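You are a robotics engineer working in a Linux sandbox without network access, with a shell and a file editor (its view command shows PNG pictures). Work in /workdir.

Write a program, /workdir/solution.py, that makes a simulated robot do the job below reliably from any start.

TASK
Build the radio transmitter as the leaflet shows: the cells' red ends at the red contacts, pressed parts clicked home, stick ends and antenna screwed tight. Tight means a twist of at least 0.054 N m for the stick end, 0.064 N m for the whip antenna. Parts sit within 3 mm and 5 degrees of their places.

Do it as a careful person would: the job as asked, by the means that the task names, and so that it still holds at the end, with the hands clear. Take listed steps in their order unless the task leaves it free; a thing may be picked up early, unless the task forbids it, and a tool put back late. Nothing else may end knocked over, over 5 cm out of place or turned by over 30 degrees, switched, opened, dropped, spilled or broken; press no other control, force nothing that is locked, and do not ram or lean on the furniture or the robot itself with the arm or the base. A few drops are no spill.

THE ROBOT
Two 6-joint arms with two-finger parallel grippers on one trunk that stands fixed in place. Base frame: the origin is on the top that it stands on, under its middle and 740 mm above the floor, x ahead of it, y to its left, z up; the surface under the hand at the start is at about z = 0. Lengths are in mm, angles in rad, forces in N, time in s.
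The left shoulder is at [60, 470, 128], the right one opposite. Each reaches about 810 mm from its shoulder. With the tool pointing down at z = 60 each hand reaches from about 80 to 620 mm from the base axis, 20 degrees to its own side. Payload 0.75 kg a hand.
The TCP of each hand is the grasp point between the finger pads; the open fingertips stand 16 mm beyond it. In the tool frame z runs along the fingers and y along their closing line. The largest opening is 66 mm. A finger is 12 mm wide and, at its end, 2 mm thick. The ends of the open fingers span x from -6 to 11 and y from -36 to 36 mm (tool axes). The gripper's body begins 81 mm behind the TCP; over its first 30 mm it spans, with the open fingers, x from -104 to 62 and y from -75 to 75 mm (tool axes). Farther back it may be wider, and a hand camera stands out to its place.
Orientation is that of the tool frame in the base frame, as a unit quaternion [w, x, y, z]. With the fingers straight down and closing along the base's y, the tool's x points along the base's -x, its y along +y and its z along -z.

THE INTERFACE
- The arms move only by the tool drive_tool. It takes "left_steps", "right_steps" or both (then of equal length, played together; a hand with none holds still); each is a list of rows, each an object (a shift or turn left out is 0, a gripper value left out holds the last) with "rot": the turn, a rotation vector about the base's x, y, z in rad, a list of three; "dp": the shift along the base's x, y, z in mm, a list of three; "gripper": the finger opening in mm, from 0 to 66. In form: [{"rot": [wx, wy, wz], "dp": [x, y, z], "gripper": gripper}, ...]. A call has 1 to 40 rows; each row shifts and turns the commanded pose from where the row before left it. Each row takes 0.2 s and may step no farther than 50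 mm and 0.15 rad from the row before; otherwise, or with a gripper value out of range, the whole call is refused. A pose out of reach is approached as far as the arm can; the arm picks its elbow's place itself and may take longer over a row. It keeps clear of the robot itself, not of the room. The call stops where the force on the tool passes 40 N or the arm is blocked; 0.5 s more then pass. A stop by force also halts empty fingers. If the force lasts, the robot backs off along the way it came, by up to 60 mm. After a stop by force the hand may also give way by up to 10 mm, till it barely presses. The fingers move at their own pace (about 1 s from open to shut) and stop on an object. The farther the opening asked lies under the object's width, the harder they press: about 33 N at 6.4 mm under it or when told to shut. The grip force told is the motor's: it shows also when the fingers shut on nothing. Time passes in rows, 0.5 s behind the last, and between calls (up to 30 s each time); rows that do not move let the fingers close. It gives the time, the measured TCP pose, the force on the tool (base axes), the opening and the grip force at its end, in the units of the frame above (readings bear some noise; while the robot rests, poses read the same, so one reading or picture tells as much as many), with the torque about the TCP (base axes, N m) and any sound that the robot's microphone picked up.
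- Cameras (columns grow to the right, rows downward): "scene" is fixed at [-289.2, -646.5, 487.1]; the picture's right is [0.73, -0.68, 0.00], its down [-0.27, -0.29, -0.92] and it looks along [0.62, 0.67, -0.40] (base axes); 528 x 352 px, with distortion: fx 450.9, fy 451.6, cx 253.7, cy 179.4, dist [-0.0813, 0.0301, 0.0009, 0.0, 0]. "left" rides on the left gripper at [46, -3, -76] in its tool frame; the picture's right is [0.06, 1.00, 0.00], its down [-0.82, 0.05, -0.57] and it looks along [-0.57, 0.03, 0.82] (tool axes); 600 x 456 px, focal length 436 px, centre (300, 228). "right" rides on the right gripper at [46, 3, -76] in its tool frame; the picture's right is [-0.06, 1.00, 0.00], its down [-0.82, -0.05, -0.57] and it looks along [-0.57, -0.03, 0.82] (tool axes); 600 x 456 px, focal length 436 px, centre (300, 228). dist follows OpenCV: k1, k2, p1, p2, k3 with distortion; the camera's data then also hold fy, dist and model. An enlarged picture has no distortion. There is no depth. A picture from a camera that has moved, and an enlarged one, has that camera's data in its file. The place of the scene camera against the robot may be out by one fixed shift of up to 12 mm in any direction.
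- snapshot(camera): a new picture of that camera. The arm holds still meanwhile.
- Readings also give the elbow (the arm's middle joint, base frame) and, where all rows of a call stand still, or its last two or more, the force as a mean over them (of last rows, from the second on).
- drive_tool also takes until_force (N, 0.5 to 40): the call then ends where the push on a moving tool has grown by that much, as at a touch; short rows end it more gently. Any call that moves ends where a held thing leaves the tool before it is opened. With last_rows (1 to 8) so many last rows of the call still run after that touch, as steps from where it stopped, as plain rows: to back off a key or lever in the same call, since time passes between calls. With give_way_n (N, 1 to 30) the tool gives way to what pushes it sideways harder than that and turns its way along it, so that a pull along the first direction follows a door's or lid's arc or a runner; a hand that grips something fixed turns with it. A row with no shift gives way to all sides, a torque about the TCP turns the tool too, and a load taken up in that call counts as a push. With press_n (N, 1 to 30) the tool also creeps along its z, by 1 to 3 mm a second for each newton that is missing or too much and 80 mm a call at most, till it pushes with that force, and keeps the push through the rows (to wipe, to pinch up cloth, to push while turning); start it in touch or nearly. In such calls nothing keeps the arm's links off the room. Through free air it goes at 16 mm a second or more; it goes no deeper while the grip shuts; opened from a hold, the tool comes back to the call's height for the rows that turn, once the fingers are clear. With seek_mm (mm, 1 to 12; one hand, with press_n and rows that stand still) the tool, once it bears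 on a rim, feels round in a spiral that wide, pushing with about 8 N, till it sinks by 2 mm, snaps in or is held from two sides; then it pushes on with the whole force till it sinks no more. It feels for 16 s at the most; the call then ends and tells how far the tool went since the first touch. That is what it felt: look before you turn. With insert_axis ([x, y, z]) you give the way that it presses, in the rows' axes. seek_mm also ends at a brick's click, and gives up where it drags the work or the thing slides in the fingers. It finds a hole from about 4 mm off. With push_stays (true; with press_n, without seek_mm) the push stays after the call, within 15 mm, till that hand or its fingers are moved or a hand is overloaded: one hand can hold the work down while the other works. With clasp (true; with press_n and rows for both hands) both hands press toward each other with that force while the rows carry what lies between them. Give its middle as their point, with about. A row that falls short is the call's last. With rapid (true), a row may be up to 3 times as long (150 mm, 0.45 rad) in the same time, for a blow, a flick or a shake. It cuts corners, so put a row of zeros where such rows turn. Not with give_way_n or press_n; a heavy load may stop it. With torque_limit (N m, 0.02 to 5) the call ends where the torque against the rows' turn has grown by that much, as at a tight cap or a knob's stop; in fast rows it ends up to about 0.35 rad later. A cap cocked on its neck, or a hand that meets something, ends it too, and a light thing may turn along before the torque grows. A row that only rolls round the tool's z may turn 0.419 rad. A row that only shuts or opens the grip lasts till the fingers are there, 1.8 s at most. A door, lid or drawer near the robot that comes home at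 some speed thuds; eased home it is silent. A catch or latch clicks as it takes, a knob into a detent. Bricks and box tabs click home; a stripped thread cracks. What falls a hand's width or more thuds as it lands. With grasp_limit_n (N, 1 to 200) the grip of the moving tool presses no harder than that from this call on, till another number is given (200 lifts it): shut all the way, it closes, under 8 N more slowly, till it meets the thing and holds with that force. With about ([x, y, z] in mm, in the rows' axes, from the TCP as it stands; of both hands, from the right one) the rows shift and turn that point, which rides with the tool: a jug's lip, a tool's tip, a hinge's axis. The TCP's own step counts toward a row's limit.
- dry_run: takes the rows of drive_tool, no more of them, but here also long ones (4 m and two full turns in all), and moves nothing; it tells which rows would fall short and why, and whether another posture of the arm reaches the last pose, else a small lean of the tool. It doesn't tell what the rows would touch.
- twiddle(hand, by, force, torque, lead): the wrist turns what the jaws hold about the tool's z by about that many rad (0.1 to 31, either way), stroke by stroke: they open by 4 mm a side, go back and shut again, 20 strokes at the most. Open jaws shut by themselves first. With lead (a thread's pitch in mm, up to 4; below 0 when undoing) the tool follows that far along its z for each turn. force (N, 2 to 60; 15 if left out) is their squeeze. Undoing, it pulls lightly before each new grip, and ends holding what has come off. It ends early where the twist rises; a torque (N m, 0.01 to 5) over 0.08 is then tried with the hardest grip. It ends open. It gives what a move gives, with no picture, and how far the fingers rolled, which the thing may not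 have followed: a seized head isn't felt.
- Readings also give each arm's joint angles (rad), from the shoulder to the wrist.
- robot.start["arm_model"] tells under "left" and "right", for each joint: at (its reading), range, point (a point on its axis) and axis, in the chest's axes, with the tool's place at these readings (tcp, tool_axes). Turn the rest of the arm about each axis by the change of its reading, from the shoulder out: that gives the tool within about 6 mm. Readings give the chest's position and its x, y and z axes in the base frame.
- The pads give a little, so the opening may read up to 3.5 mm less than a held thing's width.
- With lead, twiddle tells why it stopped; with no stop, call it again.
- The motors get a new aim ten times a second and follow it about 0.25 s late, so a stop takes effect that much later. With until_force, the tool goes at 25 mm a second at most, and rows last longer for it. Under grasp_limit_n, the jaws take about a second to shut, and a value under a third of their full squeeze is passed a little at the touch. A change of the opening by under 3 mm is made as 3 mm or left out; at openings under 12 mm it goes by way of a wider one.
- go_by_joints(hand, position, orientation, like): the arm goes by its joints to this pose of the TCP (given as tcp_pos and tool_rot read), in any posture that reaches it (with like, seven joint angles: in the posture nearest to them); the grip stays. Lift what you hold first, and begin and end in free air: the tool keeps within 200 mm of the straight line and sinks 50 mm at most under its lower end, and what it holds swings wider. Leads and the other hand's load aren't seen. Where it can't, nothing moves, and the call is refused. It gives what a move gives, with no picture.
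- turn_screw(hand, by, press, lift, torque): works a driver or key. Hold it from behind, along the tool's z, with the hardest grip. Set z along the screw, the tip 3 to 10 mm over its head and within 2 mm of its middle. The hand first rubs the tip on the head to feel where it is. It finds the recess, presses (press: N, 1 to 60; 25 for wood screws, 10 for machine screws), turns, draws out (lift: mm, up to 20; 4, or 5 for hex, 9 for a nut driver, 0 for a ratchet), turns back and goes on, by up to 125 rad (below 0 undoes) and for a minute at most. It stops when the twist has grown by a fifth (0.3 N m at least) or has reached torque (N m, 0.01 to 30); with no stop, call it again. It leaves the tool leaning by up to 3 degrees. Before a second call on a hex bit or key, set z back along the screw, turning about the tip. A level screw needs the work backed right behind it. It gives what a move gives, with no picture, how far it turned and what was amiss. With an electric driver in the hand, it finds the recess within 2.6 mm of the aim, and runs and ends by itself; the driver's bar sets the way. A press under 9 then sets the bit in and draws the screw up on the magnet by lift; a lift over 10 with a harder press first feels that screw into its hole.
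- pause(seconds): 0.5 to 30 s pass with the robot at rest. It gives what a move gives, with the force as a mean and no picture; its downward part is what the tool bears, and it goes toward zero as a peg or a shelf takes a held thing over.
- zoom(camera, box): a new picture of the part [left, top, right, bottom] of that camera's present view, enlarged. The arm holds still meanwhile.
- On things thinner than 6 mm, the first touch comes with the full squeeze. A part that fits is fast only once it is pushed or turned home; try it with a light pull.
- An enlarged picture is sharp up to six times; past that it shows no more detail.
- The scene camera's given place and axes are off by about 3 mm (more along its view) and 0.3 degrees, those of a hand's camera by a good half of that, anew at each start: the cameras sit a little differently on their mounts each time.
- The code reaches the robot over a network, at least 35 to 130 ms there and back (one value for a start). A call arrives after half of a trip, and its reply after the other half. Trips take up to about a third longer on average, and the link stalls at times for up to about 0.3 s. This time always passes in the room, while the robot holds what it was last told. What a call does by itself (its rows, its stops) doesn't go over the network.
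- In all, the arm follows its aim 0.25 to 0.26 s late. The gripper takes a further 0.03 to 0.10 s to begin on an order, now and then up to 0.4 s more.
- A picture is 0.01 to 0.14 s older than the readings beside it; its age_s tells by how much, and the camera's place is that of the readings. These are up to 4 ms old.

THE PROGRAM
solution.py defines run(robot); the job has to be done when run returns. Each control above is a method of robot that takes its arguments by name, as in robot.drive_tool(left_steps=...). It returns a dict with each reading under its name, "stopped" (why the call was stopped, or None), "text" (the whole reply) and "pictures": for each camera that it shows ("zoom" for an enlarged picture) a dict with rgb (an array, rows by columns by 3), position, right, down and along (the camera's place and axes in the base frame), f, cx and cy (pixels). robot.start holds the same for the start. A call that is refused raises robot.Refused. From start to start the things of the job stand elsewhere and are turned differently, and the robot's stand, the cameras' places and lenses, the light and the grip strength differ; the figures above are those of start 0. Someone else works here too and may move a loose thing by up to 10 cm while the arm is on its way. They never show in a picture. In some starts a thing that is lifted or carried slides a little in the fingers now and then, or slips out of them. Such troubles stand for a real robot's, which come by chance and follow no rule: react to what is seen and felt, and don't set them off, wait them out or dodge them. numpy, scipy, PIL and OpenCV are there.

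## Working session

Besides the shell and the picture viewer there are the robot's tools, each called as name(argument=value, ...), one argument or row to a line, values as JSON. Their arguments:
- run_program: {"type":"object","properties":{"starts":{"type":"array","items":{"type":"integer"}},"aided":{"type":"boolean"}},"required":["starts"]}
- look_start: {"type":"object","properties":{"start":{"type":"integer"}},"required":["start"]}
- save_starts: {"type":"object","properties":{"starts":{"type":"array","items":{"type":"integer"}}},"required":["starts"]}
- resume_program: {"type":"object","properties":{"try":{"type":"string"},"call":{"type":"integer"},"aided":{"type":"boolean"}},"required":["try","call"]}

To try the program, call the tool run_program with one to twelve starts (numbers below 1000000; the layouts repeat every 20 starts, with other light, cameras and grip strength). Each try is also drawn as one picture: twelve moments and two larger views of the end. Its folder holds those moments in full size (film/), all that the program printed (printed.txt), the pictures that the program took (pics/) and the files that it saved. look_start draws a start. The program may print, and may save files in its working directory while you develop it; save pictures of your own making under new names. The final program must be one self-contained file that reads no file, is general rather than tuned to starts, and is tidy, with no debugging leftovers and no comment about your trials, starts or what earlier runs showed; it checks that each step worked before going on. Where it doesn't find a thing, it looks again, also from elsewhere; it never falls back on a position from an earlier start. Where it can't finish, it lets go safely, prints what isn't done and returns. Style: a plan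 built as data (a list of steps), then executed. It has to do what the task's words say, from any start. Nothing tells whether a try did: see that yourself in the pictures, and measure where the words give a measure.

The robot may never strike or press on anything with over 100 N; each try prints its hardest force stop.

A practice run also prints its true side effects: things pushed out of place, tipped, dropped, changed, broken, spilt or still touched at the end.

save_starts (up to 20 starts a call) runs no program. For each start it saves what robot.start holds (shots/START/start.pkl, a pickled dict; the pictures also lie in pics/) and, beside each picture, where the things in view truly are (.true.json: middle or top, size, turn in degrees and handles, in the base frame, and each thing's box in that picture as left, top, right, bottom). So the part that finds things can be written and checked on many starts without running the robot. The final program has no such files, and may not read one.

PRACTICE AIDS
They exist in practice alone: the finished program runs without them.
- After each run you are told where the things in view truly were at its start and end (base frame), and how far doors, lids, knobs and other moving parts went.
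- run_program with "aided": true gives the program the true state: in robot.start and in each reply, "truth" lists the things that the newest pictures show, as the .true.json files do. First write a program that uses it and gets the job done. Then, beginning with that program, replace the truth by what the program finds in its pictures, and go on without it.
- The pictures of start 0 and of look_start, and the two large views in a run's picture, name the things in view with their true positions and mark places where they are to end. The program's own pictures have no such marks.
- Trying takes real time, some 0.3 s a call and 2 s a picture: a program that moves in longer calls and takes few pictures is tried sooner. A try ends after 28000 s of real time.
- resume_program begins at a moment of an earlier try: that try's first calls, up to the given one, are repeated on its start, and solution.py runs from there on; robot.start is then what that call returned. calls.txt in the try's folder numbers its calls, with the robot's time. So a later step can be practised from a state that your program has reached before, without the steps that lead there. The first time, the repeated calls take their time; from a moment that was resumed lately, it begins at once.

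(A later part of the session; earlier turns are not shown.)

```bash
cd /workdir; sed -n 860,1290p solution.py
```

```text
        if clear.sum() < 100:
            continue
        scores = np.zeros((len(yaws),) + clear.shape)
        for paint, height in heights.items():
            layer = np.float32(tone(paint, view.picture.rgb))
            tones = view.picture.colours(view.picture.project(apply(inv(eye), grid + height * Z)), layer)
            tones = np.float32(np.where(clear, tones, np.median(tones[clear])))
            rims = np.tanh((tones - blur(tones, 2.0)) / 0.04) * clear
            for score, kernel in zip(scores, kernels):
                area, rim = cv2.filter2D(tones, -1, kernel[paint][0]), cv2.filter2D(rims, -1, kernel[paint][1])
                score += shares[paint] * (np.tanh(area / 0.3) + rim) / 2
        found += peaks(scores * clear, grid, yaws, rest)
    return best_apart(found, count)


def peaks(scores, grid, yaws, rest):
    best = scores.max(0)
    return [(float(best[row, column]), flat(*grid[row, column], yaws[scores[:, row, column].argmax()]) @ rest)
            for row, column in np.argwhere((best >= cv2.dilate(best, np.ones((11, 11)))) & (best > 0.08))]


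def best_apart(found, count):
    kept = []
    for spot in sorted(found, key=lambda s: -s[0]):
        if len(kept) < count and all(norm(spot[1][:2, 3] - other[1][:2, 3]) > 12 for other in kept):
            kept.append(spot)
    return kept


def edge_run(light, pitch):
    """The run of the edges in a grid of brightness: complex, at twice their normal's angle, near 1 where plain."""
    slope = np.gradient(light, axis=1) + 1j * np.gradient(light, axis=0)
    return slope ** 2 / (np.abs(slope) ** 2 + (0.022 * pitch + 3 * np.median(np.abs(slope))) ** 2)


def holed(view, face, radius):
    """Whether a round hole in a plain face shows near the pose `face`, whose z stands out of that face."""
    light = np.log(view.colours(apply(face, ground_grid((0, 0), 15, 0.2, 0.0)), view.picture.raw)[0].mean(-1) + 12)
    run, points = edge_run(blur(light, 1.0), 0.2), ground_grid((0, 0), 6, 0.2, 0.0)[..., :2] @ (1, 1j)
    rim, plain = np.exp(-8 * (np.abs(points) - radius) ** 2), np.float32(np.abs(np.abs(points) - radius - 1.6) < 0.6)
    stamp = rim / rim.sum() * np.exp(2j * np.angle(points))
    score = cv2.filter2D(run.real, -1, stamp.real) + cv2.filter2D(run.imag, -1, stamp.imag) \
        - cv2.filter2D(np.abs(run), -1, plain / plain.sum())
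    return float(score[30:-30, 30:-30].max()) > 0.23


def fluted(view, place):
    """How plainly the side of an upright stick end shows its stripes."""
    front = heading((inv(place) @ view.eye)[:3, 3])
    angles, heights = np.meshgrid(front + np.linspace(-0.9, 0.9, 110), np.linspace(3, 16, 40))
    side = np.dstack([6 * np.cos(angles), 6 * np.sin(angles), heights])
    light = view.colours(apply(place, side), view.picture.raw)[0].mean(-1)
    ripple = light - cv2.GaussianBlur(light, (15, 1), 2.5)
    upper, lower = ripple[:20].mean(0), ripple[20:].mean(0)
    alike, power = (np.convolve(v, np.ones(16), "valid") for v in (upper * lower, upper ** 2 + lower ** 2))
    return float((alike / (power / 2 + 0.5)).mean())


def knurled_spots(views, lying, level, count):
    """Where a stick end may be. Steel has no colour, so it goes by the run of the edges: stripes, or a ring."""
    points = ground_grid((0, 0), 18, 1.0, 0.0)[..., :2] @ (1, 1j)
    yaws, stamps = np.arange(24 if lying else 1) * math.pi / 24, []
    for yaw in yaws:
        along, across = np.abs((points / np.exp(1j * yaw)).real), np.abs((points / np.exp(1j * yaw)).imag)
        if lying:
            zones = (-0.6, (along < 9) & (across < 5.5)), (0.4, np.exp(-(along - 10) ** 2) * (across < 5)), \
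                (0.3, (along > 12) & (across < 6))
        else:
            zones = (1.1, np.exp(-2 * (np.abs(points) - 5.6) ** 2)),
        turn = np.exp(2j * (yaw if lying else np.angle(points)))
        stamps.append(turn * sum(weight * zone / zone.sum() for weight, zone in zones))
    found, height = [], level + (6 if lying else 20)
    for view in views:
        light = blur(np.log(view.picture.raw.mean(-1) + 12), 0.3 + 0.25 * view.picture.f / view.eye[2, 3])
        fine = view.ground(height, 0.5)
        light = view.picture.colours(view.picture.project(apply(inv(view.eye), fine + height * Z)), light)
        run, clear = edge_run(light, 0.5), view.colours(fine[::2, ::2] + height * Z)[1]
        run = [blur(part, 0.8)[::2, ::2] * clear for part in (run.real, run.imag)]
        scores = np.array([cv2.filter2D(run[0], -1, s.real) + cv2.filter2D(run[1], -1, s.imag) for s in stamps])
        found += peaks(scores * clear, fine[::2, ::2], yaws, pose(level * Z))
    return best_apart(found, count)


def stripes(view, place):
    """Puts the place of a lying stick end right by its stripes, keeping its height. Gives it, and how striped it is."""
    grid = ground_grid((0, 0), 16, 0.1, 6.0)
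    for stage in range(4):
        pixels = view.picture.project(apply(inv(view.eye) @ place, grid))
        light = view.picture.colours(pixels, view.picture.raw).mean(-1)
        if stage % 2 == 0:
            slope = np.gradient(blur(light[100:-100, 100:-100], 1.5))
            place = place @ flat(0, 0, 0, np.angle(((slope[0] - 1j * slope[1]) ** 2).sum()) / 2)
            continue
        ripple = light - cv2.GaussianBlur(light, (1, 9), 1)
        profile = ripple[:, 100:-100].mean(1)
        row = np.convolve(np.minimum(np.abs(profile), 2.5), np.ones(127), "valid").argmax()
        ripple, profile = ripple[row:row + 127], profile[row:row + 127]
        likeness = np.clip(profile @ ripple / (profile @ profile + 1e-6), 0, 0.6) / 0.6
        column = np.convolve(likeness, np.ones(191), "valid").argmax()
        place = place @ flat(*grid[row + 63, column + 95, :2])
        grid[..., 2] += np.sqrt(np.maximum(36 - grid[..., 1] ** 2, 0))
    inside = np.abs(np.arange(len(likeness)) - column - 95) <= 95
    covered = np.convolve(np.abs(profile) > 0.4, np.ones(7), "same") > 0
    in_sight = view.colours(apply(place, grid[120:201:20, 60:261:20]))[1]
    return place, float((likeness[inside].mean() - likeness[~inside].mean()) * covered.mean() * in_sight.mean()) ** 2


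# ---------------------------------------------------------------- the kit's parts


def pinch(point, turn):
    """The tool's pose that has the point between the fingertips."""
    return pose(point - turn @ (3, 0, 16), turn)


def laid(solids, axle, foot):
    """A shape on its side, its foot toward x."""
    return [solid.moved(pose((foot, 0, axle), rot(-Y * math.pi / 2))) for solid in solids]


class Kind:
    """A sort of part.

    side: the arm on whose side it is laid out. period: the turn after which it is the same again (0: round).
    grips: (the point between the fingertips, the width there, the azimuths that the hand may have).
    entry: how far above its place it meets its seat. rest: how it lies on a flat top.
    axle: the height of its axis, if it lies on its side; foot: how far along that axis its foot is. beyond: how far
    its middle should lie beyond the fingers, seen from the hand's camera, for the best view of it and of its seat.
    facing: the side of the case where that camera should be, if the part hides the case from elsewhere.
    """

    proof, likeness = 0.55, 1.0  # the share of its outline that proves it; the score it has among spots

    def __init__(self, name, solids, side, period, grips, entry, leans=(0, 0.25, -0.25), rest=np.eye(4), axle=0.0,
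                 foot=0.0, beyond=0.0, facing=np.zeros(3)):
        self.name, self.solids, self.side, self.period, self.grips = name, solids, side, period, grips
        self.entry, self.leans, self.rest, self.axle, self.foot, self.beyond = entry, leans, rest, axle, foot, beyond
        self.facing, self.points = facing, cloud(solids)
        low, high = self.points.min(0), self.points.max(0)
        self.corners = np.array(list(product(*zip(low, high))))
        self.radius, self.height = float(np.linalg.norm(self.points[:, :2], axis=1).max()), high[2]

    def spots(self, views, count, level=0.0):
        return spots(views, self.solids, raised(self.rest, level), self.period, count)

    def fit(self, view, guess, doubt, hold):
        found = view.fit(self.solids, guess, doubt, hold)
        found.place = self.level(found.place)
        return found

    def grasps(self):
        """The TCP's poses in the part's frame, each with the width that the fingers meet."""
        for point, width, azimuths in self.grips:
            for turn in (grip_turn(azimuth, lean) for azimuth in azimuths for lean in self.leans):
                yield pinch(point, turn), width

    def box(self, place, border):
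        """Points that frame the part at a place, with a border round it."""
        return np.vstack([apply(place, self.corners) + (x, y, 0) for x in (-border, border) for y in (-border, border)])

    def level(self, place):
        """The same place for a part that rolls on its axle, with its z as upright as can be."""
        if not self.axle:
            return place
        x = place[:3, 0]
        y = unit(np.cross(Z, x))
        return pose(apply(place, self.axle * Z) - self.axle * np.cross(x, y), np.c_[x, y, np.cross(x, y)])

    def jogs(self, place):
        """Places close to one, shifted and tipped about the part's middle."""
        middle = pose(self.corners.mean(0))
        for way, shift, tip in product((X, Y), (-5, 0, 5), (-0.22, 0, 0.22)):
            yield place @ middle @ pose(shift * way, rot(tip * np.cross(Z, way))) @ inv(middle)

    def turns(self):
        return [flat(0, 0, 0, yaw) for yaw in np.arange(0, 6.28, self.period or math.pi / 8)]


class Knurled(Kind):
    """A stick end, upright or lying; it is found by its edges and stripes."""

    @property
    def proof(self):
        return 0.5 if self.axle else 0.3

    @property
    def likeness(self):
        return 0.5 if self.axle else 0.8

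    def spots(self, views, count, level=0.0):
        return knurled_spots(views, bool(self.axle), level, count)

    def fit(self, view, guess, doubt, hold):
        if not self.axle:
            return super().fit(view, guess, doubt, hold)
        place, striped = stripes(view, guess)
        outlined = view.fit(self.solids, place, 1, spread((1, 1, 3), (0.5, 0.5, 2))).share
        found = Fit(inv(view.eye) @ place, math.sqrt(striped * outlined), 100, hold)
        found.place, found.hold = place, hold
        return found


class Toppled(Kind):
    """A square part on its side, where a fall may leave it."""

    likeness = 2.0

    def level(self, place):
        return place


class Part:
    """A part that has been found: its place in the room, and its pose in the hand while it is held."""

    def __init__(self, kind, place, hold):
        self.kind, self.solids, self.corners = kind, kind.solids, kind.corners
        self.place, self.hold, self.around = place, hold, np.zeros((0, 3))
        self.in_hand = self.width = self.seat = None
        self.pinched = None  # the point of it that the fingertips shut on
        self.turned, self.stops, self.tight = 0.0, 0, False  # how its screwing has gone


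ALONG, ACROSS, ROUND = (0, math.pi), (math.pi / 2, -math.pi / 2), np.arange(16) * math.pi / 8
CASE_FLOOR, CASE_SHELL = case_floor(), case_shell()
WALL_GRIPS = [((0, -64.5, 19), 3, ALONG), ((-28, 64.5, 19), 3, ALONG), ((28, 64.5, 19), 3, ALONG)]
BUTTON = (0, 20, 46)
BOSS_GRIPS = [((0, 3, 36), 24, ACROSS)]
CELL = Kind("cell", CELL_SHAPE, "right", 2 * math.pi, [((x, 0, 4), 17.7, ALONG) for x in range(-27, 28, 3)], 16,
            axle=9, beyond=6)
MODULE = Kind("radio module", MODULE_SHAPE, "left", math.pi, [((0, y, 9), 26.1, ACROSS) for y in (-9, 0, 9)]
              + [((x, 0, 10), 34.1, ALONG) for x in (-6, 0, 6)], 5)
RED, BLUE = (Kind(paint + " gimbal", gimbal_shape(paint), "right", math.pi / 2, [((0, 0, 11.5), 45.8, ALONG + ACROSS)], 8)
             for paint in ("red", "blue"))
PLATE = Kind("face plate", plate_shape(), "left", 2 * math.pi, [((0, 3, 6), 24, ACROSS)], 8, rest=pose(8 * Z), facing=Y)
SCREEN = Kind("screen", SCREEN_SHAPE, "left", math.pi, [((x, 0, 7.3), 29.8, ALONG) for x in range(-21, 22, 7)]
              + [((0, 0, 7.3), 58, ACROSS)], 4)
KNOB = Kind("trim knob", KNOB_SHAPE, "right", 0, [((0, 0, 4), 17, ROUND)], 9)
STICK = Knurled("stick end", STICK_SHAPE, "right", 0, [((0, 0, 7), 12, ROUND)], 9, (0,))
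ANTENNA = Kind("whip antenna", ANTENNA_SHAPE, "right", 0, [((0, 0, 3.5), 15.3, ROUND)], 8, (0,))
BORES = {STICK.name: 2.2, KNOB.name: 2.9}
UPTURNED = {kind: Kind(kind.name, [kind.solids[0].moved(pose(Z * kind.height, rot(X * math.pi)))], "right", 0,
                       kind.grips, 0) for kind in (STICK, KNOB)}
LYING = {
    STICK: Knurled(STICK.name, laid([lathe([(5.95, 0.5), (5.95, 19.5)], "steel", sides=40)], 6, 10), "right", math.pi,
                   [((x, 0, 3), 12, ALONG) for x in (-5, 0, 5)]
                   + [((0, y, 3), 20, ACROSS) for y in (-4.5, -2.5, 0, 2.5, 4.5)], 0, axle=6, foot=10),
    KNOB: Kind(KNOB.name, laid([lathe([(8.5, 0.3), (8.5, 14.7)], "yellow", sides=48)], 8.5, 7.5), "right", math.pi,
               [((0, 0, 4), 17, ALONG)] + [((0, y, 4), 15, ACROSS) for y in (-4, 0, 4)], 0, axle=8.5, foot=7.5),
    ANTENNA: Kind(ANTENNA.name, laid(ANTENNA_SHAPE, 7.65, 25), "right", 2 * math.pi,
                  [((x, 0, 3.5), 11, ALONG) for x in (0, -10, -20)], 0, axle=7.65, foot=25),
    **{kind: Toppled(kind.name, laid(kind.solids, 22.9, 10.4), "right", 2 * math.pi,
                     [((0, 0, z), 45.8, ALONG) for z in (21, 30)], 0, axle=22.9, foot=10.4) for kind in (RED, BLUE)},
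}


# ---------------------------------------------------------------- knowing the bench

CASE_BOX = [slab((-96, 96), (-68, 68), (0, 36), "blind"), slab((-85, 85), (10, 64), (36, 64), "blind")]
TABLE = ground_grid((300, 0), 540, 3.0, 8.0)[:, 100:-100]


class Bench:
    """The two arms and what is known of the case and of the table round it."""

    def __init__(self, robot):
        self.arms = self.left, self.right = Arm(robot, "left"), Arm(robot, "right")
        self.case, self.solids, self.points = None, CASE_FLOOR + CASE_SHELL, cloud(CASE_FLOOR + CASE_SHELL)
        self.busy, self.aligned = self.right, False  # the arm that may be over the work; whether the two agree

    def other(self, arm):
        return self.left if arm is self.right else self.right

    def use(self, arm):
        """Clears the other arm out of the way, and lets this one see for itself where the case is, if it is free."""
        if self.busy is not arm:
            self.park(self.other(arm))
            self.busy = arm
            if arm.sightings and not arm.held:
                before = self.case
                self.find_case(arm)
                if not self.aligned:
                    self.align(arm, before)
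        return arm

    def align(self, arm, before):
        """Sets the waists' bias so that this arm sees the case where the other saw it, unless it has been moved."""
        pair, weights = (self.other(arm), arm), np.array([0.5, 0.5, 150])
        slopes = np.array([[*np.cross(Z, self.case[:3, 3] - SHOULDER[a.side])[:2], 1] for a in pair]).T * (1, -1)
        miss = offset(before, self.case)[[0, 1, 5]]
        turns = np.linalg.lstsq(np.vstack([slopes * weights[:, None], 50 * np.eye(2)]), np.r_[miss * weights, 0, 0],
                                rcond=None)[0]
        if norm((miss - slopes @ turns) * weights) < 4 and all(abs(a.bias[0] + t) < 0.085 for a, t in zip(pair, turns)):
            self.aligned = True
            for each, turn in zip(pair, turns):
                each.bias[0] += turn
            self.case = pose(SHOULDER[arm.side], rot(Z * turns[1])) @ pose(-SHOULDER[arm.side]) @ self.case

    def on_case(self, points, border=0.0):
        return (np.abs(apply(inv(self.case), points)[..., :2]) < (90 + border, 68 + border)).all(-1)

    def park(self, arm):
        arm.travel(pose((260, 440 * arm.sign, 200), grip_turn(math.pi)), floor=125)

    def find_case(self, arm):
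        """Looks down from high up, at one place after another, till it sees the case."""
        places = [(290, 20), (250, -40), (250, 90), (370, 60), (370, -50), (180, 20), (290, -170), (290, 200)]
        hold, levels = (spread((15, 15, 3), (1, 1, 5)), [-3]) if arm.sightings else (spread(15, 5), [-3, -15, 9])
        for x, y in ([self.case[:2, 3]] if self.case is not None else []) + places:
            for height in (300, 280, 230):
                goal = arm.gaze(np.array([x, y, 10.0]), height, leans=(0.6, 0.45, 0.3))
                if goal is None:
                    break
                arm.travel(goal, opening=66)
                view = View(arm)
                candidates = spots([view], self.solids, np.eye(4), 2 * math.pi, 2)
                for _, at in candidates:
                    found = max((view.fit(self.solids, raised(at, z), 8, hold, 10) for z in levels),
                                key=lambda f: f.share)
                    if found.share > 0.5 and found.count > 100:
                        if self.case is not None and norm(offset(self.case, found.place)[:2]) > 35:
                            self.left.stale = self.right.stale = True
                        self.case = flat(*found.place[:3, 3], heading(found.place[:3, 0]))
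                        return view, found
                if not candidates or candidates[0][0] < 0.12:
                    break
                x, y = candidates[0][1][:2, 3]
        raise Trouble("the case is not to be seen")

    def study_case(self, arm, angles):
        """Calibrates the arm on the case, seen with the wrist at the given rolls and leans."""
        self.use(arm)
        lost = True
        for roll, lean in angles:
            if lost:
                view, found = self.find_case(arm)
                arm.sightings.append([(view.read, found)])
                self.case = arm.calibrate()
            azimuth = heading(SHOULDER[arm.side] - self.case[:3, 3]) + roll
            goal = arm.gaze(self.case[:3, 3] + 10 * Z, 200, azimuth + np.linspace(-0.45, 0.45, 7), (lean,))
            lost = False
            if goal is not None:
                arm.travel(goal)
                view = View(arm)
                found = view.fit(self.solids, self.case, 5, spread(15, 5))
                lost = found.share < 0.5 or found.count < 80
                if not lost:
                    arm.sightings[-1].append((view.read, found))
                    self.case = arm.calibrate()
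        if lost:
            self.find_case(arm)

    def survey(self, arm):
        """Pictures of the arm's side of the table from above, the case left out."""
        self.use(arm)
        arm.views, arm.gone, arm.stale = [], np.zeros((0, 3)), False
        for x, y in (200, 90), (370, 90), (380, 230), (200, 230), (230, 370), (390, 370):
            goal = arm.gaze(np.array([x, arm.sign * y, 0.0]), 280, leans=(0.6, 0.45, 0.3))
            if goal is None:
                continue
            arm.travel(goal, opening=66)
            view = View(arm)
            view.blinds.append((CASE_BOX, inv(view.eye) @ self.case))
            view.case = self.case
            arm.views.append(view)

    def open_space(self):
        """For each point of TABLE, how far it is from anything but the case."""
        seen, taken = np.zeros((2,) + TABLE.shape[:2], bool)
        for view in self.left.views + self.right.views:
            creases, clear = view.colours(TABLE, view.picture.creases())
            seen |= clear | (np.abs(apply(inv(view.case), TABLE)[..., :2]) < (125, 100)).all(-1)
            taken |= (cv2.erode(np.uint8(clear), np.ones((5, 5))) > 0) & (creases > 0.5)
        seen = cv2.morphologyEx(np.uint8(seen), cv2.MORPH_CLOSE, np.ones((15, 15))) > 0
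        return 3 * cv2.distanceTransform(np.uint8(seen & ~taken), cv2.DIST_L2, 5)


# ---------------------------------------------------------------- handling parts


def room(tool, width, points, slack=2.0):
    """How far each finger can open beyond a width before it meets one of the points, or passes within slack of it."""
    x, y, z = apply(inv(tool), points).T
    back = 16 - z
    if np.any((back > 88) & (x > -112) & (x < 70) & (np.abs(y) < 83)):
        return np.full(2, -10.0)
    near = (back > -1.5) & (np.abs(x - 3) < 5 + slack + 0.25 * back)
    gap = np.abs(y) - width / 2 - 1.9 - 0.28 * np.maximum(back, 0)
    return np.array([gap[near & (side * y > width / 2 - 1)].min(initial=16.0) for side in (1, -1)])


def within(points, centre, radius):
    return points[np.linalg.norm(points[:, :2] - centre[:2], axis=1) < radius]


class Worker(Bench):
    def __init__(self, robot):
        super().__init__(robot)
        self.mounted, self.tall = {}, {}  # the seats that each kind has taken; points on the tall parts that wait
        self.forget()

    def forget(self):
        """Clears what has been learnt the hard way about the part at work."""
        self.vain = np.zeros((0, 3))  # where it was looked for in vain
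        self.bumps = []  # where the fingers met something beside it
        self.missed = []  # how the hand stood when it missed its seat

    def survey(self, arm):
        super().survey(arm)
        for kind in (RED, BLUE, ANTENNA):
            if kind.side == arm.side and kind not in self.mounted:
                for _, at in kind.spots(arm.views, 1):
                    self.tall[kind] = apply(raised(at, 3), kind.points[::4])

    def obstacles(self, but=None):
        """Points on the case and on the tall parts that wait in the tray."""
        return np.vstack([apply(self.case, self.points[self.points[:, 2] > 25][::3])]
                         + [points for kind, points in self.tall.items() if not but or kind.name != but.name])

    def clutter(self, view, part):
        """Points on whatever the picture shows close round a part, taken to be as high as a tray's rim.

        The part's own shadow is left out: it lies near it, gets lighter outward and doesn't run on in a straight line.
        """
        eye, grid = view.eye[:3, 3], ground_grid(part.place[:3, 3], part.kind.radius + 22, 0.7, 15.0)
        creases, clear = view.colours(grid, view.picture.creases())
        own = np.zeros(grid.shape[:2], np.uint8)
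        for solid in part.solids:
            rays = apply(part.place, solid.points) - eye
            corners = (eye + rays * (15 - eye[2]) / rays[:, 2:] - grid[0, 0])[:, :2] / 0.7
            cv2.fillConvexPoly(own, cv2.convexHull(np.int32(corners.round())), 1)
        apart = 0.7 * cv2.distanceTransform(1 - own, cv2.DIST_L2, 5)
```

```bash
cd /workdir; sed -n 1290,1680p solution.py
```

```text
        apart = 0.7 * cv2.distanceTransform(1 - own, cv2.DIST_L2, 5)
        light = np.log(view.colours(grid)[0].mean(-1) + 12)
        darkens = sum(a * b for a, b in zip(np.gradient(light), np.gradient(apart))) < -0.02
        marked = clear & (creases > 0.5) & (apart > 2.2)
        sure = np.uint8(marked & (darkens | (apart > 8.5)))
        lines = cv2.HoughLinesP(np.uint8(marked), 1, math.pi / 180, 30, minLineLength=45, maxLineGap=12)
        for x0, y0, x1, y1 in [] if lines is None else lines.reshape(-1, 4):
            if max(apart[y0, x0], apart[y1, x1]) > 13:
                cv2.line(sure, (x0, y0), (x1, y1), 1)
        points = grid[marked & (0.7 * cv2.distanceTransform(1 - sure, cv2.DIST_L2, 5) < 3)]
        return np.vstack([points + Z, points - 4 * Z])

    def inspect(self, arm, kinds, guess, level=0.0, at_case=False):
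        """Takes a close look from above at a place where a part may be, lying in one of these ways on that level."""
        centre = apply(guess, kinds[0].corners.mean(0))
        goal = arm.gaze(centre, 175 + kinds[0].radius * 0.6, leans=(0.6, 0.45, 0.75, 0.9), spare=(0, 50, 100))
        if goal is None:
            return None
        arm.travel(goal, opening=66)
        view = View(arm, kinds[0].box(guess, 18))
        if not at_case:
            view.blinds.append((CASE_BOX, inv(view.eye) @ self.case))
        starts = [(kind, at) for kind in kinds for _, at in kind.spots([view], 2, level)] + [(kinds[0], guess)]
        fits = []

        def best():
            return max(fits, key=lambda f: f[0], default=(0, None, None))

        def try_fit(kind, at, handicap, tilt):
            found = kind.fit(view, at, 3 + tilt / 5, spread((6, 6, 3 + tilt / 3), (tilt, tilt, 10)))
            if found.place[2, 3] > level - 9:
                fits.append(((found.share - handicap) * min(found.count / 40, 1), kind, found))

        for stage, (handicap, tilt, shifts) in enumerate([
                (0, 0.5, [flat(0, 0)]), (0.06, 5, [flat(0, 0)]),
                (0, 0.5, [flat(0, 0, 0, yaw) for yaw in (-0.6, -0.3, 0.3, 0.6) if kinds[0].period]),
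                (0.12, 15, [flat(0, 0, height) for height in (0, 9, -9, 18)[:4 if at_case else 2]])]):
            if stage > 1 and best()[0] > 0.7:
                break
            for (kind, at), shift in product(starts, shifts):
                try_fit(kind, at @ shift, handicap, tilt)
        for _ in range(2):
            score, kind, found = best()
            if 0.25 < score < 0.6 and kind.radius > 15:
                for at in kind.jogs(found.place):
                    try_fit(kind, at, 0.08, 12)
        bests = [max((f for f in fits if f[1] is kind), key=lambda f: f[0], default=(0, kind, None)) for kind in kinds]
        for score, kind, found in sorted(bests, key=lambda f: (f[1] is STICK, -f[0])):
            if score < 0.3 or not view.painted(kind.solids, found.place):
                continue
            part = Part(kind, found.place, found.hold)
            if kind in UPTURNED and holed(view, raised(found.place, kind.height), BORES[kind.name]):
                part = Part(UPTURNED[kind], found.place, found.hold)
            elif score < kind.proof - 0.1 * at_case:
                continue
            beside = apply(self.case, self.points) if at_case else self.clutter(view, part)
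            part.around = np.vstack([beside, within(self.obstacles(kind), centre, 220), *self.bumps])
            if kind is not STICK or self.side_look(arm, part):
                return part
        return None

    def refit(self, view, part):
        """Fits a part, which has been seen from above, in a view from the side. On the case it may stand aslant."""
        found = part.kind.fit(view, part.place, 2.5, loosen(part.hold, 0.7, 0.3))
        if found.share < 0.7:
            other = part.kind.fit(view, part.place, 5, loosen(part.hold, 2, 0.3))
            found = other if other.share > found.share + 0.1 else found
        if found.share < 0.5 and self.on_case(part.place[:3, 3]):
            top = part.kind.height * Z
            for tilt in X, Y, -X, -Y:
                aslant = part.place @ pose(top, rot(0.2 * tilt)) @ pose(-top)
                found = max(found, part.kind.fit(view, aslant, 3, spread((1.5, 1.5, 3), 10)), key=lambda f: f.share)
        return found

    def side_look(self, arm, part):
        """Whether what looks like an upright stick end from above is one from the side, too."""
        goal = arm.gaze(apply(part.place, 10 * Z), 215, leans=(0, 0.15), spare=(0, 40))
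        if goal is None or len(within(self.lookalikes(STICK), part.place[:3, 3], 10)):
            return False
        arm.travel(goal)
        view = View(arm, part.kind.box(part.place, 10))
        found = self.refit(view, part)
        part.place, part.hold = found.place, found.hold
        return found.share > 0.35 and found.share + fluted(view, found.place) > 0.85

    def candidates(self, views, kinds, level, taken, count):
        """Where the views show a part that lies in one of these ways: (its way, its place), the likeliest first.

        Places count for less where it has been looked for in vain, and where the leaflet's drawings are.
        """
        found = []
        for kind in kinds:
            free = []
            for score, at in kind.spots(views, 30, level):
                doubts = len(within(self.vain, at[:3, 3], 12)) + (at[0, 3] > 440 and abs(at[1, 3]) < 330)
                if not len(within(taken, at[:3, 3], 8)):
                    free.append((score * 0.65 ** doubts / kind.likeness, kind, at))
            free.sort(key=lambda c: -c[0])
            found += [c for c in free[:count] if c[0] > 0.7 * free[0][0]]
        return [(kind, at) for _, kind, at in sorted(found, key=lambda c: -c[0])]

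    def lookalikes(self, kind):
        """Places on the case where what looks like such a part is to be left alone: its mounted twin, the button."""
        places = [seat[:3, 3] for seat in self.mounted.get(kind, [])] + [BUTTON] * (PLATE in self.mounted)
        return apply(self.case, np.reshape(places, (-1, 3)))

    def places_to_look(self, arm, kinds):
        """Places where a part may be: (its way of lying, its place, the level under it, whether that is at the case).

        It looks about anew when they run out.
        """
        for attempt in range(3):
            if attempt or kinds[0].name in arm.lost and self.on_case(arm.lost[kinds[0].name], 50):
                level, view = 33.0 if PLATE in self.mounted else 12.0, self.find_case(arm)[0]
                for kind, at in self.candidates([view], kinds, level, self.lookalikes(kinds[0]), 3):
                    if self.on_case(at[:3, 3], 25):
                        yield kind, at, level * self.on_case(at[:3, 3]), True
            if attempt or arm.stale:
                self.survey(arm)
            for kind, at in self.candidates(arm.views, kinds, 0.0, arm.gone, 2 + attempt):
                yield kind, at, 0.0, False

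    def locate(self, arm, kinds):
        """Finds a part that lies in one of these ways."""
        for kind, at, level, at_case in self.places_to_look(arm, kinds):
            part = self.inspect(arm, [kind] + [other for other in kinds if other is not kind], at, level, at_case)
            if part and not len(within(self.lookalikes(kinds[0]), part.place[:3, 3], 10)):
                return part
            self.vain = np.vstack([self.vain, at[:3, 3]])
        raise Trouble("the %s is not to be seen" % kinds[0].name)

    def grasps(self, arm, part):
        """The ways to take a part where it lies: (score, grasp, width), the best first."""
        options = []
        for grasp, width in part.kind.grasps():
            take = part.place @ grasp
            gap = min(room(take, width, part.around).min(), 70 - width)
            score = arm.comfort(take, 35) + 0.02 * min(gap, 8) + 0.1 * min(gap - 3, 0) \
                - 0.2 * abs(grasp[2, 0]) - 0.004 * norm(apply(grasp, (3 - part.kind.beyond, 0, 16))[:2])
            options.append((score, grasp, width))
        return sorted(options, key=lambda o: -o[0])

    def fitting(self, arm, kind, seat, grasp, width):
        """How well a grasp serves at the seat, and the turn of the seat with which it serves best."""
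        points, options = within(self.points, seat[:3, 3], 130), []
        probes = [(15, y, 40) for y in (-70, -50, -30, 30, 50, 70)]
        for turn in kind.turns():
            at = seat @ turn @ grasp
            put, gap = self.case @ at, room(at, width, points).min()
            in_sight = (np.abs(apply(at, probes)[:, :2]) < (92, 70)).all(1).mean()
            misses = sum(at[:3, 0] @ way > 0.8 for way in self.missed)
            score = arm.comfort(put, kind.entry + 30) - 0.32 + 0.12 * in_sight - 0.15 * (at[:3, 0] @ kind.facing < 0) \
                + 0.015 * min(gap, 5) - (gap < 2) - 0.1 * misses
            options.append((score, seat @ turn))
        return max(options, key=lambda o: o[0])

    def choose(self, arm, part, seat):
        """The best grasp for taking a part straight to its seat: (score, grasp, width, the seat's turn that suits)."""
        options = []
        for ease, grasp, width in self.grasps(arm, part)[:120 // len(part.kind.turns()) + 30]:
            score, turned_seat = self.fitting(arm, part.kind, seat, grasp, width)
            options.append((ease + score, grasp, width, turned_seat))
        return max(options, key=lambda o: o[0])

    def pick(self, arm, part, grasp, width):
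        kind = part.kind
        gaps = np.clip(room(part.place @ grasp, width, part.around) / 2 + 0.4, 1.2, min(7, (66 - width) / 2))
        opening, aside = width + gaps.sum(), pose(Y * (gaps[0] - gaps[1]) / 2)
        arm.travel(raised(part.place @ grasp @ aside, 32), opening=max(opening, min(66, width + 14)))
        view = View(arm, kind.box(part.place, 6))
        found = self.refit(view, part)
        if found.share < 0.4:
            raise Trouble("the %s has moved" % kind.name)
        part.place = found.place
        heights = (22, 13, 7, 3, 0) if gaps.min() < 4 else (15, 5, 0)
        down = arm.descend(part.place @ grasp @ aside, heights, opening if arm.width > opening + 1.5 else None)
        tips = apply(arm.tool, [(3, side * (opening / 2 + 1), 16) for side in (1, -1)])
        part.in_hand = inv(arm.tool) @ part.place
        part.in_hand[1, 3] -= apply(part.in_hand, grasp[:3, 3])[1]
        if down:
            arm.grip(0)
        if not down or not -4.5 < arm.width - width < max(0.8, 0.04 * width):
            self.bumps.append(np.vstack([tips + height * Z for height in (0, 4)]))
            arm.let_go(opening, 30)
            if kind.axle and abs(gaps[0] - gaps[1]) > 1 and abs(grasp[1, 1]) > 0.9:
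                self.roll_away(arm, part, arm.tool[:3, 1] * np.sign(gaps[0] - gaps[1]))
            raise Trouble("the fingers don't get hold of the %s" % kind.name)
        arm.held, part.width, part.pinched = part, width, apply(grasp, (3, 0, 16))
        arm.gone = np.vstack([arm.gone, apply(part.place, kind.points)])
        arm.lost.pop(kind.name, None)
        self.tall = {other: points for other, points in self.tall.items() if other.name != kind.name}
        arm.shift(22 * Z, pace=6)

    def roll_away(self, arm, part, way):
        """Rolls a lying part some millimetres that way under the shut fingertips, off what it lies against."""
        top = apply(part.place, 2 * part.kind.axle * Z)
        goal = max((pinch(top, grip_turn(heading(way) + turn)) for turn in ALONG), key=arm.comfort)
        arm.travel(raised(goal, 25), opening=0)
        arm.descend(goal, (15, 8, 3))
        arm.shift(-9 * Z, pace=1.5, until_force=3)
        arm.shift(13 * way, pace=3)
        arm.shift(30 * Z)
        self.bumps = []

    def set_down(self, arm, place, floor=None):
        """Carries the held part to a bare place, lowers it till it touches and lets go."""
        part = arm.held
        goal = place @ inv(part.in_hand)
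        arm.travel(raised(goal, 22), floor)
        arm.descend(goal, (14, 9))
        arm.shift(-14 * Z, pace=1.5, until_force=4)
        part.place = arm.tool @ part.in_hand
        arm.let_go(part.width + 12)

    def bare_spot(self, arm, part, grasp, width, rest, suits=lambda place: 0.0):
        """A place on the bare table near a part, where it can lie as `rest`, in the direction that suits best."""
        kind, space = part.kind, self.open_space()
        from_case = np.linalg.norm(np.maximum(np.abs(apply(inv(self.case), TABLE)[..., :2]) - (94, 66), 0), axis=-1)
        distance = np.linalg.norm(TABLE[..., :2] - part.place[:2, 3], axis=-1)
        reach = np.linalg.norm(TABLE[..., :2] - SHOULDER[arm.side][:2], axis=-1)
        space = np.minimum(space, from_case - 20)
        worth = np.minimum(space, kind.radius + 28) - 0.04 * distance - 0.06 * np.abs(reach - 330)
        worth[(TABLE[..., 0] < 130) | (TABLE[..., 0] > 400)] = -np.inf
        points, best = self.obstacles(kind), (-np.inf,)
        for k in np.argsort(-worth[::6, ::6], axis=None)[:16]:
            for yaw in ROUND:
                place = flat(*TABLE[::6, ::6].reshape(-1, 3)[k, :2], 0, yaw) @ rest
                score = 0.01 * worth[::6, ::6].flat[k] + arm.comfort(place @ grasp, 40) + suits(place) \
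                    - (room(place @ grasp, width, points).min() < 8)
                best = max(best, (score, place), key=lambda b: b[0])
        return best[1]

    def put_aside(self, arm):
        """Sets what the hand holds down: a small part on the bare table, a big one where it came from."""
        part = arm.held
        place = part.place
        if part.kind.radius < 60:
            place = self.bare_spot(arm, part, inv(part.in_hand), part.width, part.kind.rest)
        self.set_down(arm, place)

    def restage(self, arm, part, grasp, width, place, kinds):
        """Moves a part to a place from where it can be taken better, and finds it there again."""
        self.pick(arm, part, grasp, width)
        self.set_down(arm, place)
        middle = part.place[:3, 3] + part.place[:3, 2] * part.kind.axle
        part = self.inspect(arm, kinds, flat(*middle[:2], 0, heading(part.place[:3, 0])))
        if part is None:
            raise Trouble("the %s is not where it was put" % kinds[0].name)
        return part

    def measure(self, arm):
        """Sees how the held part sits between the fingers."""
        part, arm.held = arm.held, None
        guess = arm.tool @ part.in_hand
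        view = View(arm, part.kind.box(guess, 4))
        arm.held = part

        def fit(guess, doubt, hold):
            return view.fit(part.solids, guess, doubt, in_axes(hold, arm.tool), 5)

        found = max((fit(guess, doubt, spread((2, 1, 1.2), (2, 3, 2))) for doubt in (1, 2.5)), key=lambda f: f.share)
        wanted = found.share + 0.12
        for drop, turn in product((0, 4, 9, 14), (0, -0.15, 0.15, -0.35, 0.35)):
            if found.share > 0.62 or drop > part.kind.height - 5:
                break
            slid = arm.tool @ pose((3, 0, 14 + drop), rot(Y * turn)) @ pose((-3, 0, -14)) @ part.in_hand
            other = fit(fit(slid, 4, spread((3, 1, 3), (2, 6, 2))).place, 2, spread((3, 1, 3), (2, 6, 2)))
            if other.share > wanted:
                found, wanted = other, other.share
        if found.share < 0.45:
            part.seat = None
            raise Trouble("the %s can't be made out between the fingers" % part.kind.name)
        part.in_hand = inv(arm.tool) @ found.place

    def sight(self, arm, blinds=()):
        """Puts the case's place right by a picture from where the hand is."""
        view, fits = View(arm), []
        for doubt in 2, 5, 10:
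            hold = spread((doubt, doubt, 0.7), (0.25, 0.25, doubt / 3))
            fits.append(view.fit(self.solids, self.case, doubt, hold, 5, blinds))
            if fits[-1].share > 0.65:
                break
        found = max(fits, key=lambda f: f.share - 0.04 * min(norm(offset(self.case, f.place)[:3]), 4))
        if found.share < 0.33 + 7 / max(found.count, 1):
            raise Trouble("the case is not where it was")
        self.case = found.place

    def aim(self, arm, seat):
        """The tool's pose that puts the held part on its seat."""
        part = arm.held
        place, now = self.case @ seat, arm.tool @ part.in_hand
        if not part.kind.period:
            place = pose(place[:3, 3], swing(now[:3, 2], place[:3, 2]) @ now[:3, :3])
        return place @ inv(part.in_hand)

    def present(self, arm, seat):
        """Carries the held part to its seat and lowers it till it just enters."""
        part, entry = arm.held, arm.held.kind.entry
        for _ in range(3):
            arm.travel(raised(self.case @ seat @ inv(part.in_hand), entry + 28))
            self.measure(arm)
            self.sight(arm)
            goal = self.aim(arm, seat)
            gap = room(raised(inv(self.case) @ goal, 2.5), part.width, within(self.points, seat[:3, 3], 130), 0).min()
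            if goal[2, 2] > -0.88 or gap < -1 or apply(part.in_hand, part.pinched)[2] > 22:
                part.seat = None
                raise Trouble("the %s has slid too far in the fingers" % part.kind.name)
            if norm(offset(arm.tool, goal)[3:]) > 0.03:
                arm.move(raised(goal, entry + 31))
            arm.descend(goal, entry + np.array([20, 12, 6]))
            self.measure(arm)
            self.sight(arm)
            goal = self.aim(arm, seat)
            miss = offset(arm.tool, goal)
            if norm(miss[:2]) < 4 and norm(miss[3:]) < 0.045:
                break

        def heights():
            for height in 3.5, 2.6, 1.8, 1.2, 0.7:
                yield entry + height
                if height < 3 and norm(offset(arm.tool, goal)[:2]) < 0.5:
                    break
            yield from (entry - 0.5, entry - 2.5)

        arm.descend(goal, heights())
        return goal

    def hole_end(self, arm, part):
        """Looks at a lying round part from both ends, for its height and to turn its frame's x toward the hole."""
        kind, rays, votes = part.kind, [(apply(part.place, part.kind.axle * Z), Z)], []
        for turn, way in zip(kind.turns(), (1, -1)):
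            place = part.place @ turn
            goal = arm.gaze(place[:3, 3], 225, heading(place[:3, 0]) + np.array([0, -0.3, 0.3]), (0, 0.1), (0, 40))
            if goal is not None:
                arm.travel(goal)
                view = View(arm, kind.box(place, 10))
                found = kind.fit(view, place, 2, part.hold)
                hole = holed(view, place @ pose((kind.foot, 0, kind.axle), rot(Y * math.pi / 2)), BORES[kind.name])
                if hole or found.share > 0.4:
                    votes.append(way * (2 if hole else -1))
                if found.share > 0.4:
                    middle = apply(found.place, kind.axle * Z)
                    rays.append((middle, unit(view.eye[:3, 3] - middle)))
        if len(rays) < 2:
            raise Trouble("the %s has moved" % kind.name)
        across = [np.eye(3) - np.outer(way, way) for _, way in rays]
        middle = np.linalg.solve(sum(across), sum(a @ point for a, (point, _) in zip(across, rays)))
        part.place[:3, 3] = *middle[:2], max(middle[2] - kind.axle, 0)
        part.place = part.place @ kind.turns()[sum(votes) < 0]

    def lay_down(self, arm, part, upright):
        """Tips a round part that stands on its head over onto its side."""
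        point, width, _ = part.kind.grips[0]
        grasp = pinch(point, grip_turn(0, -0.55))
        part.place = max((part.place @ turn for turn in part.kind.turns()),
                         key=lambda at: arm.comfort(at @ grasp, 35)
                         + 0.1 * min(room(at @ grasp, width, part.around).min(), 4))
        place = self.bare_spot(arm, part, grasp, width, pose(Z * width / 2 * math.sin(1.15), rot(-Y * 1.15)))
        return self.restage(arm, part, grasp, width, place, [LYING[upright], upright])

    def stand_up(self, arm, part, upright):
        """Sets a lying part on its foot, or first where the hand has the room for that."""
        kind, width = part.kind, part.kind.grips[0][1]
        if len(kind.turns()) > 1:
            self.hole_end(arm, part)
        grasp = pinch((0, 0, kind.axle - 1.8 - 1.5 * (upright is ANTENNA)), grip_turn(0, 0.58))
        gap, points = room(part.place @ grasp, width, part.around).min(), self.obstacles(upright)
        ease = arm.comfort(part.place @ grasp, 35)
        if gap < 4 or ease < 0.03:
            _, plain, plain_width = self.grasps(arm, part)[0]
            place = self.bare_spot(arm, part, plain, plain_width, np.eye(4),
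                                   lambda at: arm.comfort(at @ grasp) - (room(at @ grasp, width, points).min() < 8))
            return self.restage(arm, part, plain, plain_width, place, [kind, upright])
        tip = math.pi / 2 if upright is ANTENNA else 1.4
        rest = pose(Z * (kind.foot * math.sin(tip) + kind.axle * math.cos(tip)), rot(Y * tip)) @ pose(-kind.axle * Z)
        place = self.bare_spot(arm, part, grasp, width, rest,
                               lambda at: arm.comfort(pose(at[:3, 3] + 30 * Z, grip_turn(math.pi))))
        return self.restage(arm, part, grasp, width, place, [upright, kind])

    def hemmed_in(self, part):
        """Whether a part lies so close beside the case that the fingers have no room."""
        gap = max(room(part.place @ grasp, width, part.around).min() for grasp, width in part.kind.grasps())
        beside = self.on_case(apply(part.place, part.corners), 20).any() and not self.on_case(part.place[:3, 3])
        return beside and gap < 2.5

    def ease(self, places, seats):
        """For each seat and each place of the case (x, y, yaw), how far inside its arm's reach the seat lies, in mm."""
        x, y, yaw = np.transpose(places)
        margins = []
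        for arm, kind, seat in seats:
            at = x + 1j * y + complex(*seat[:2, 3]) * np.exp(1j * yaw) - complex(*SHOULDER[arm.side][:2])
```

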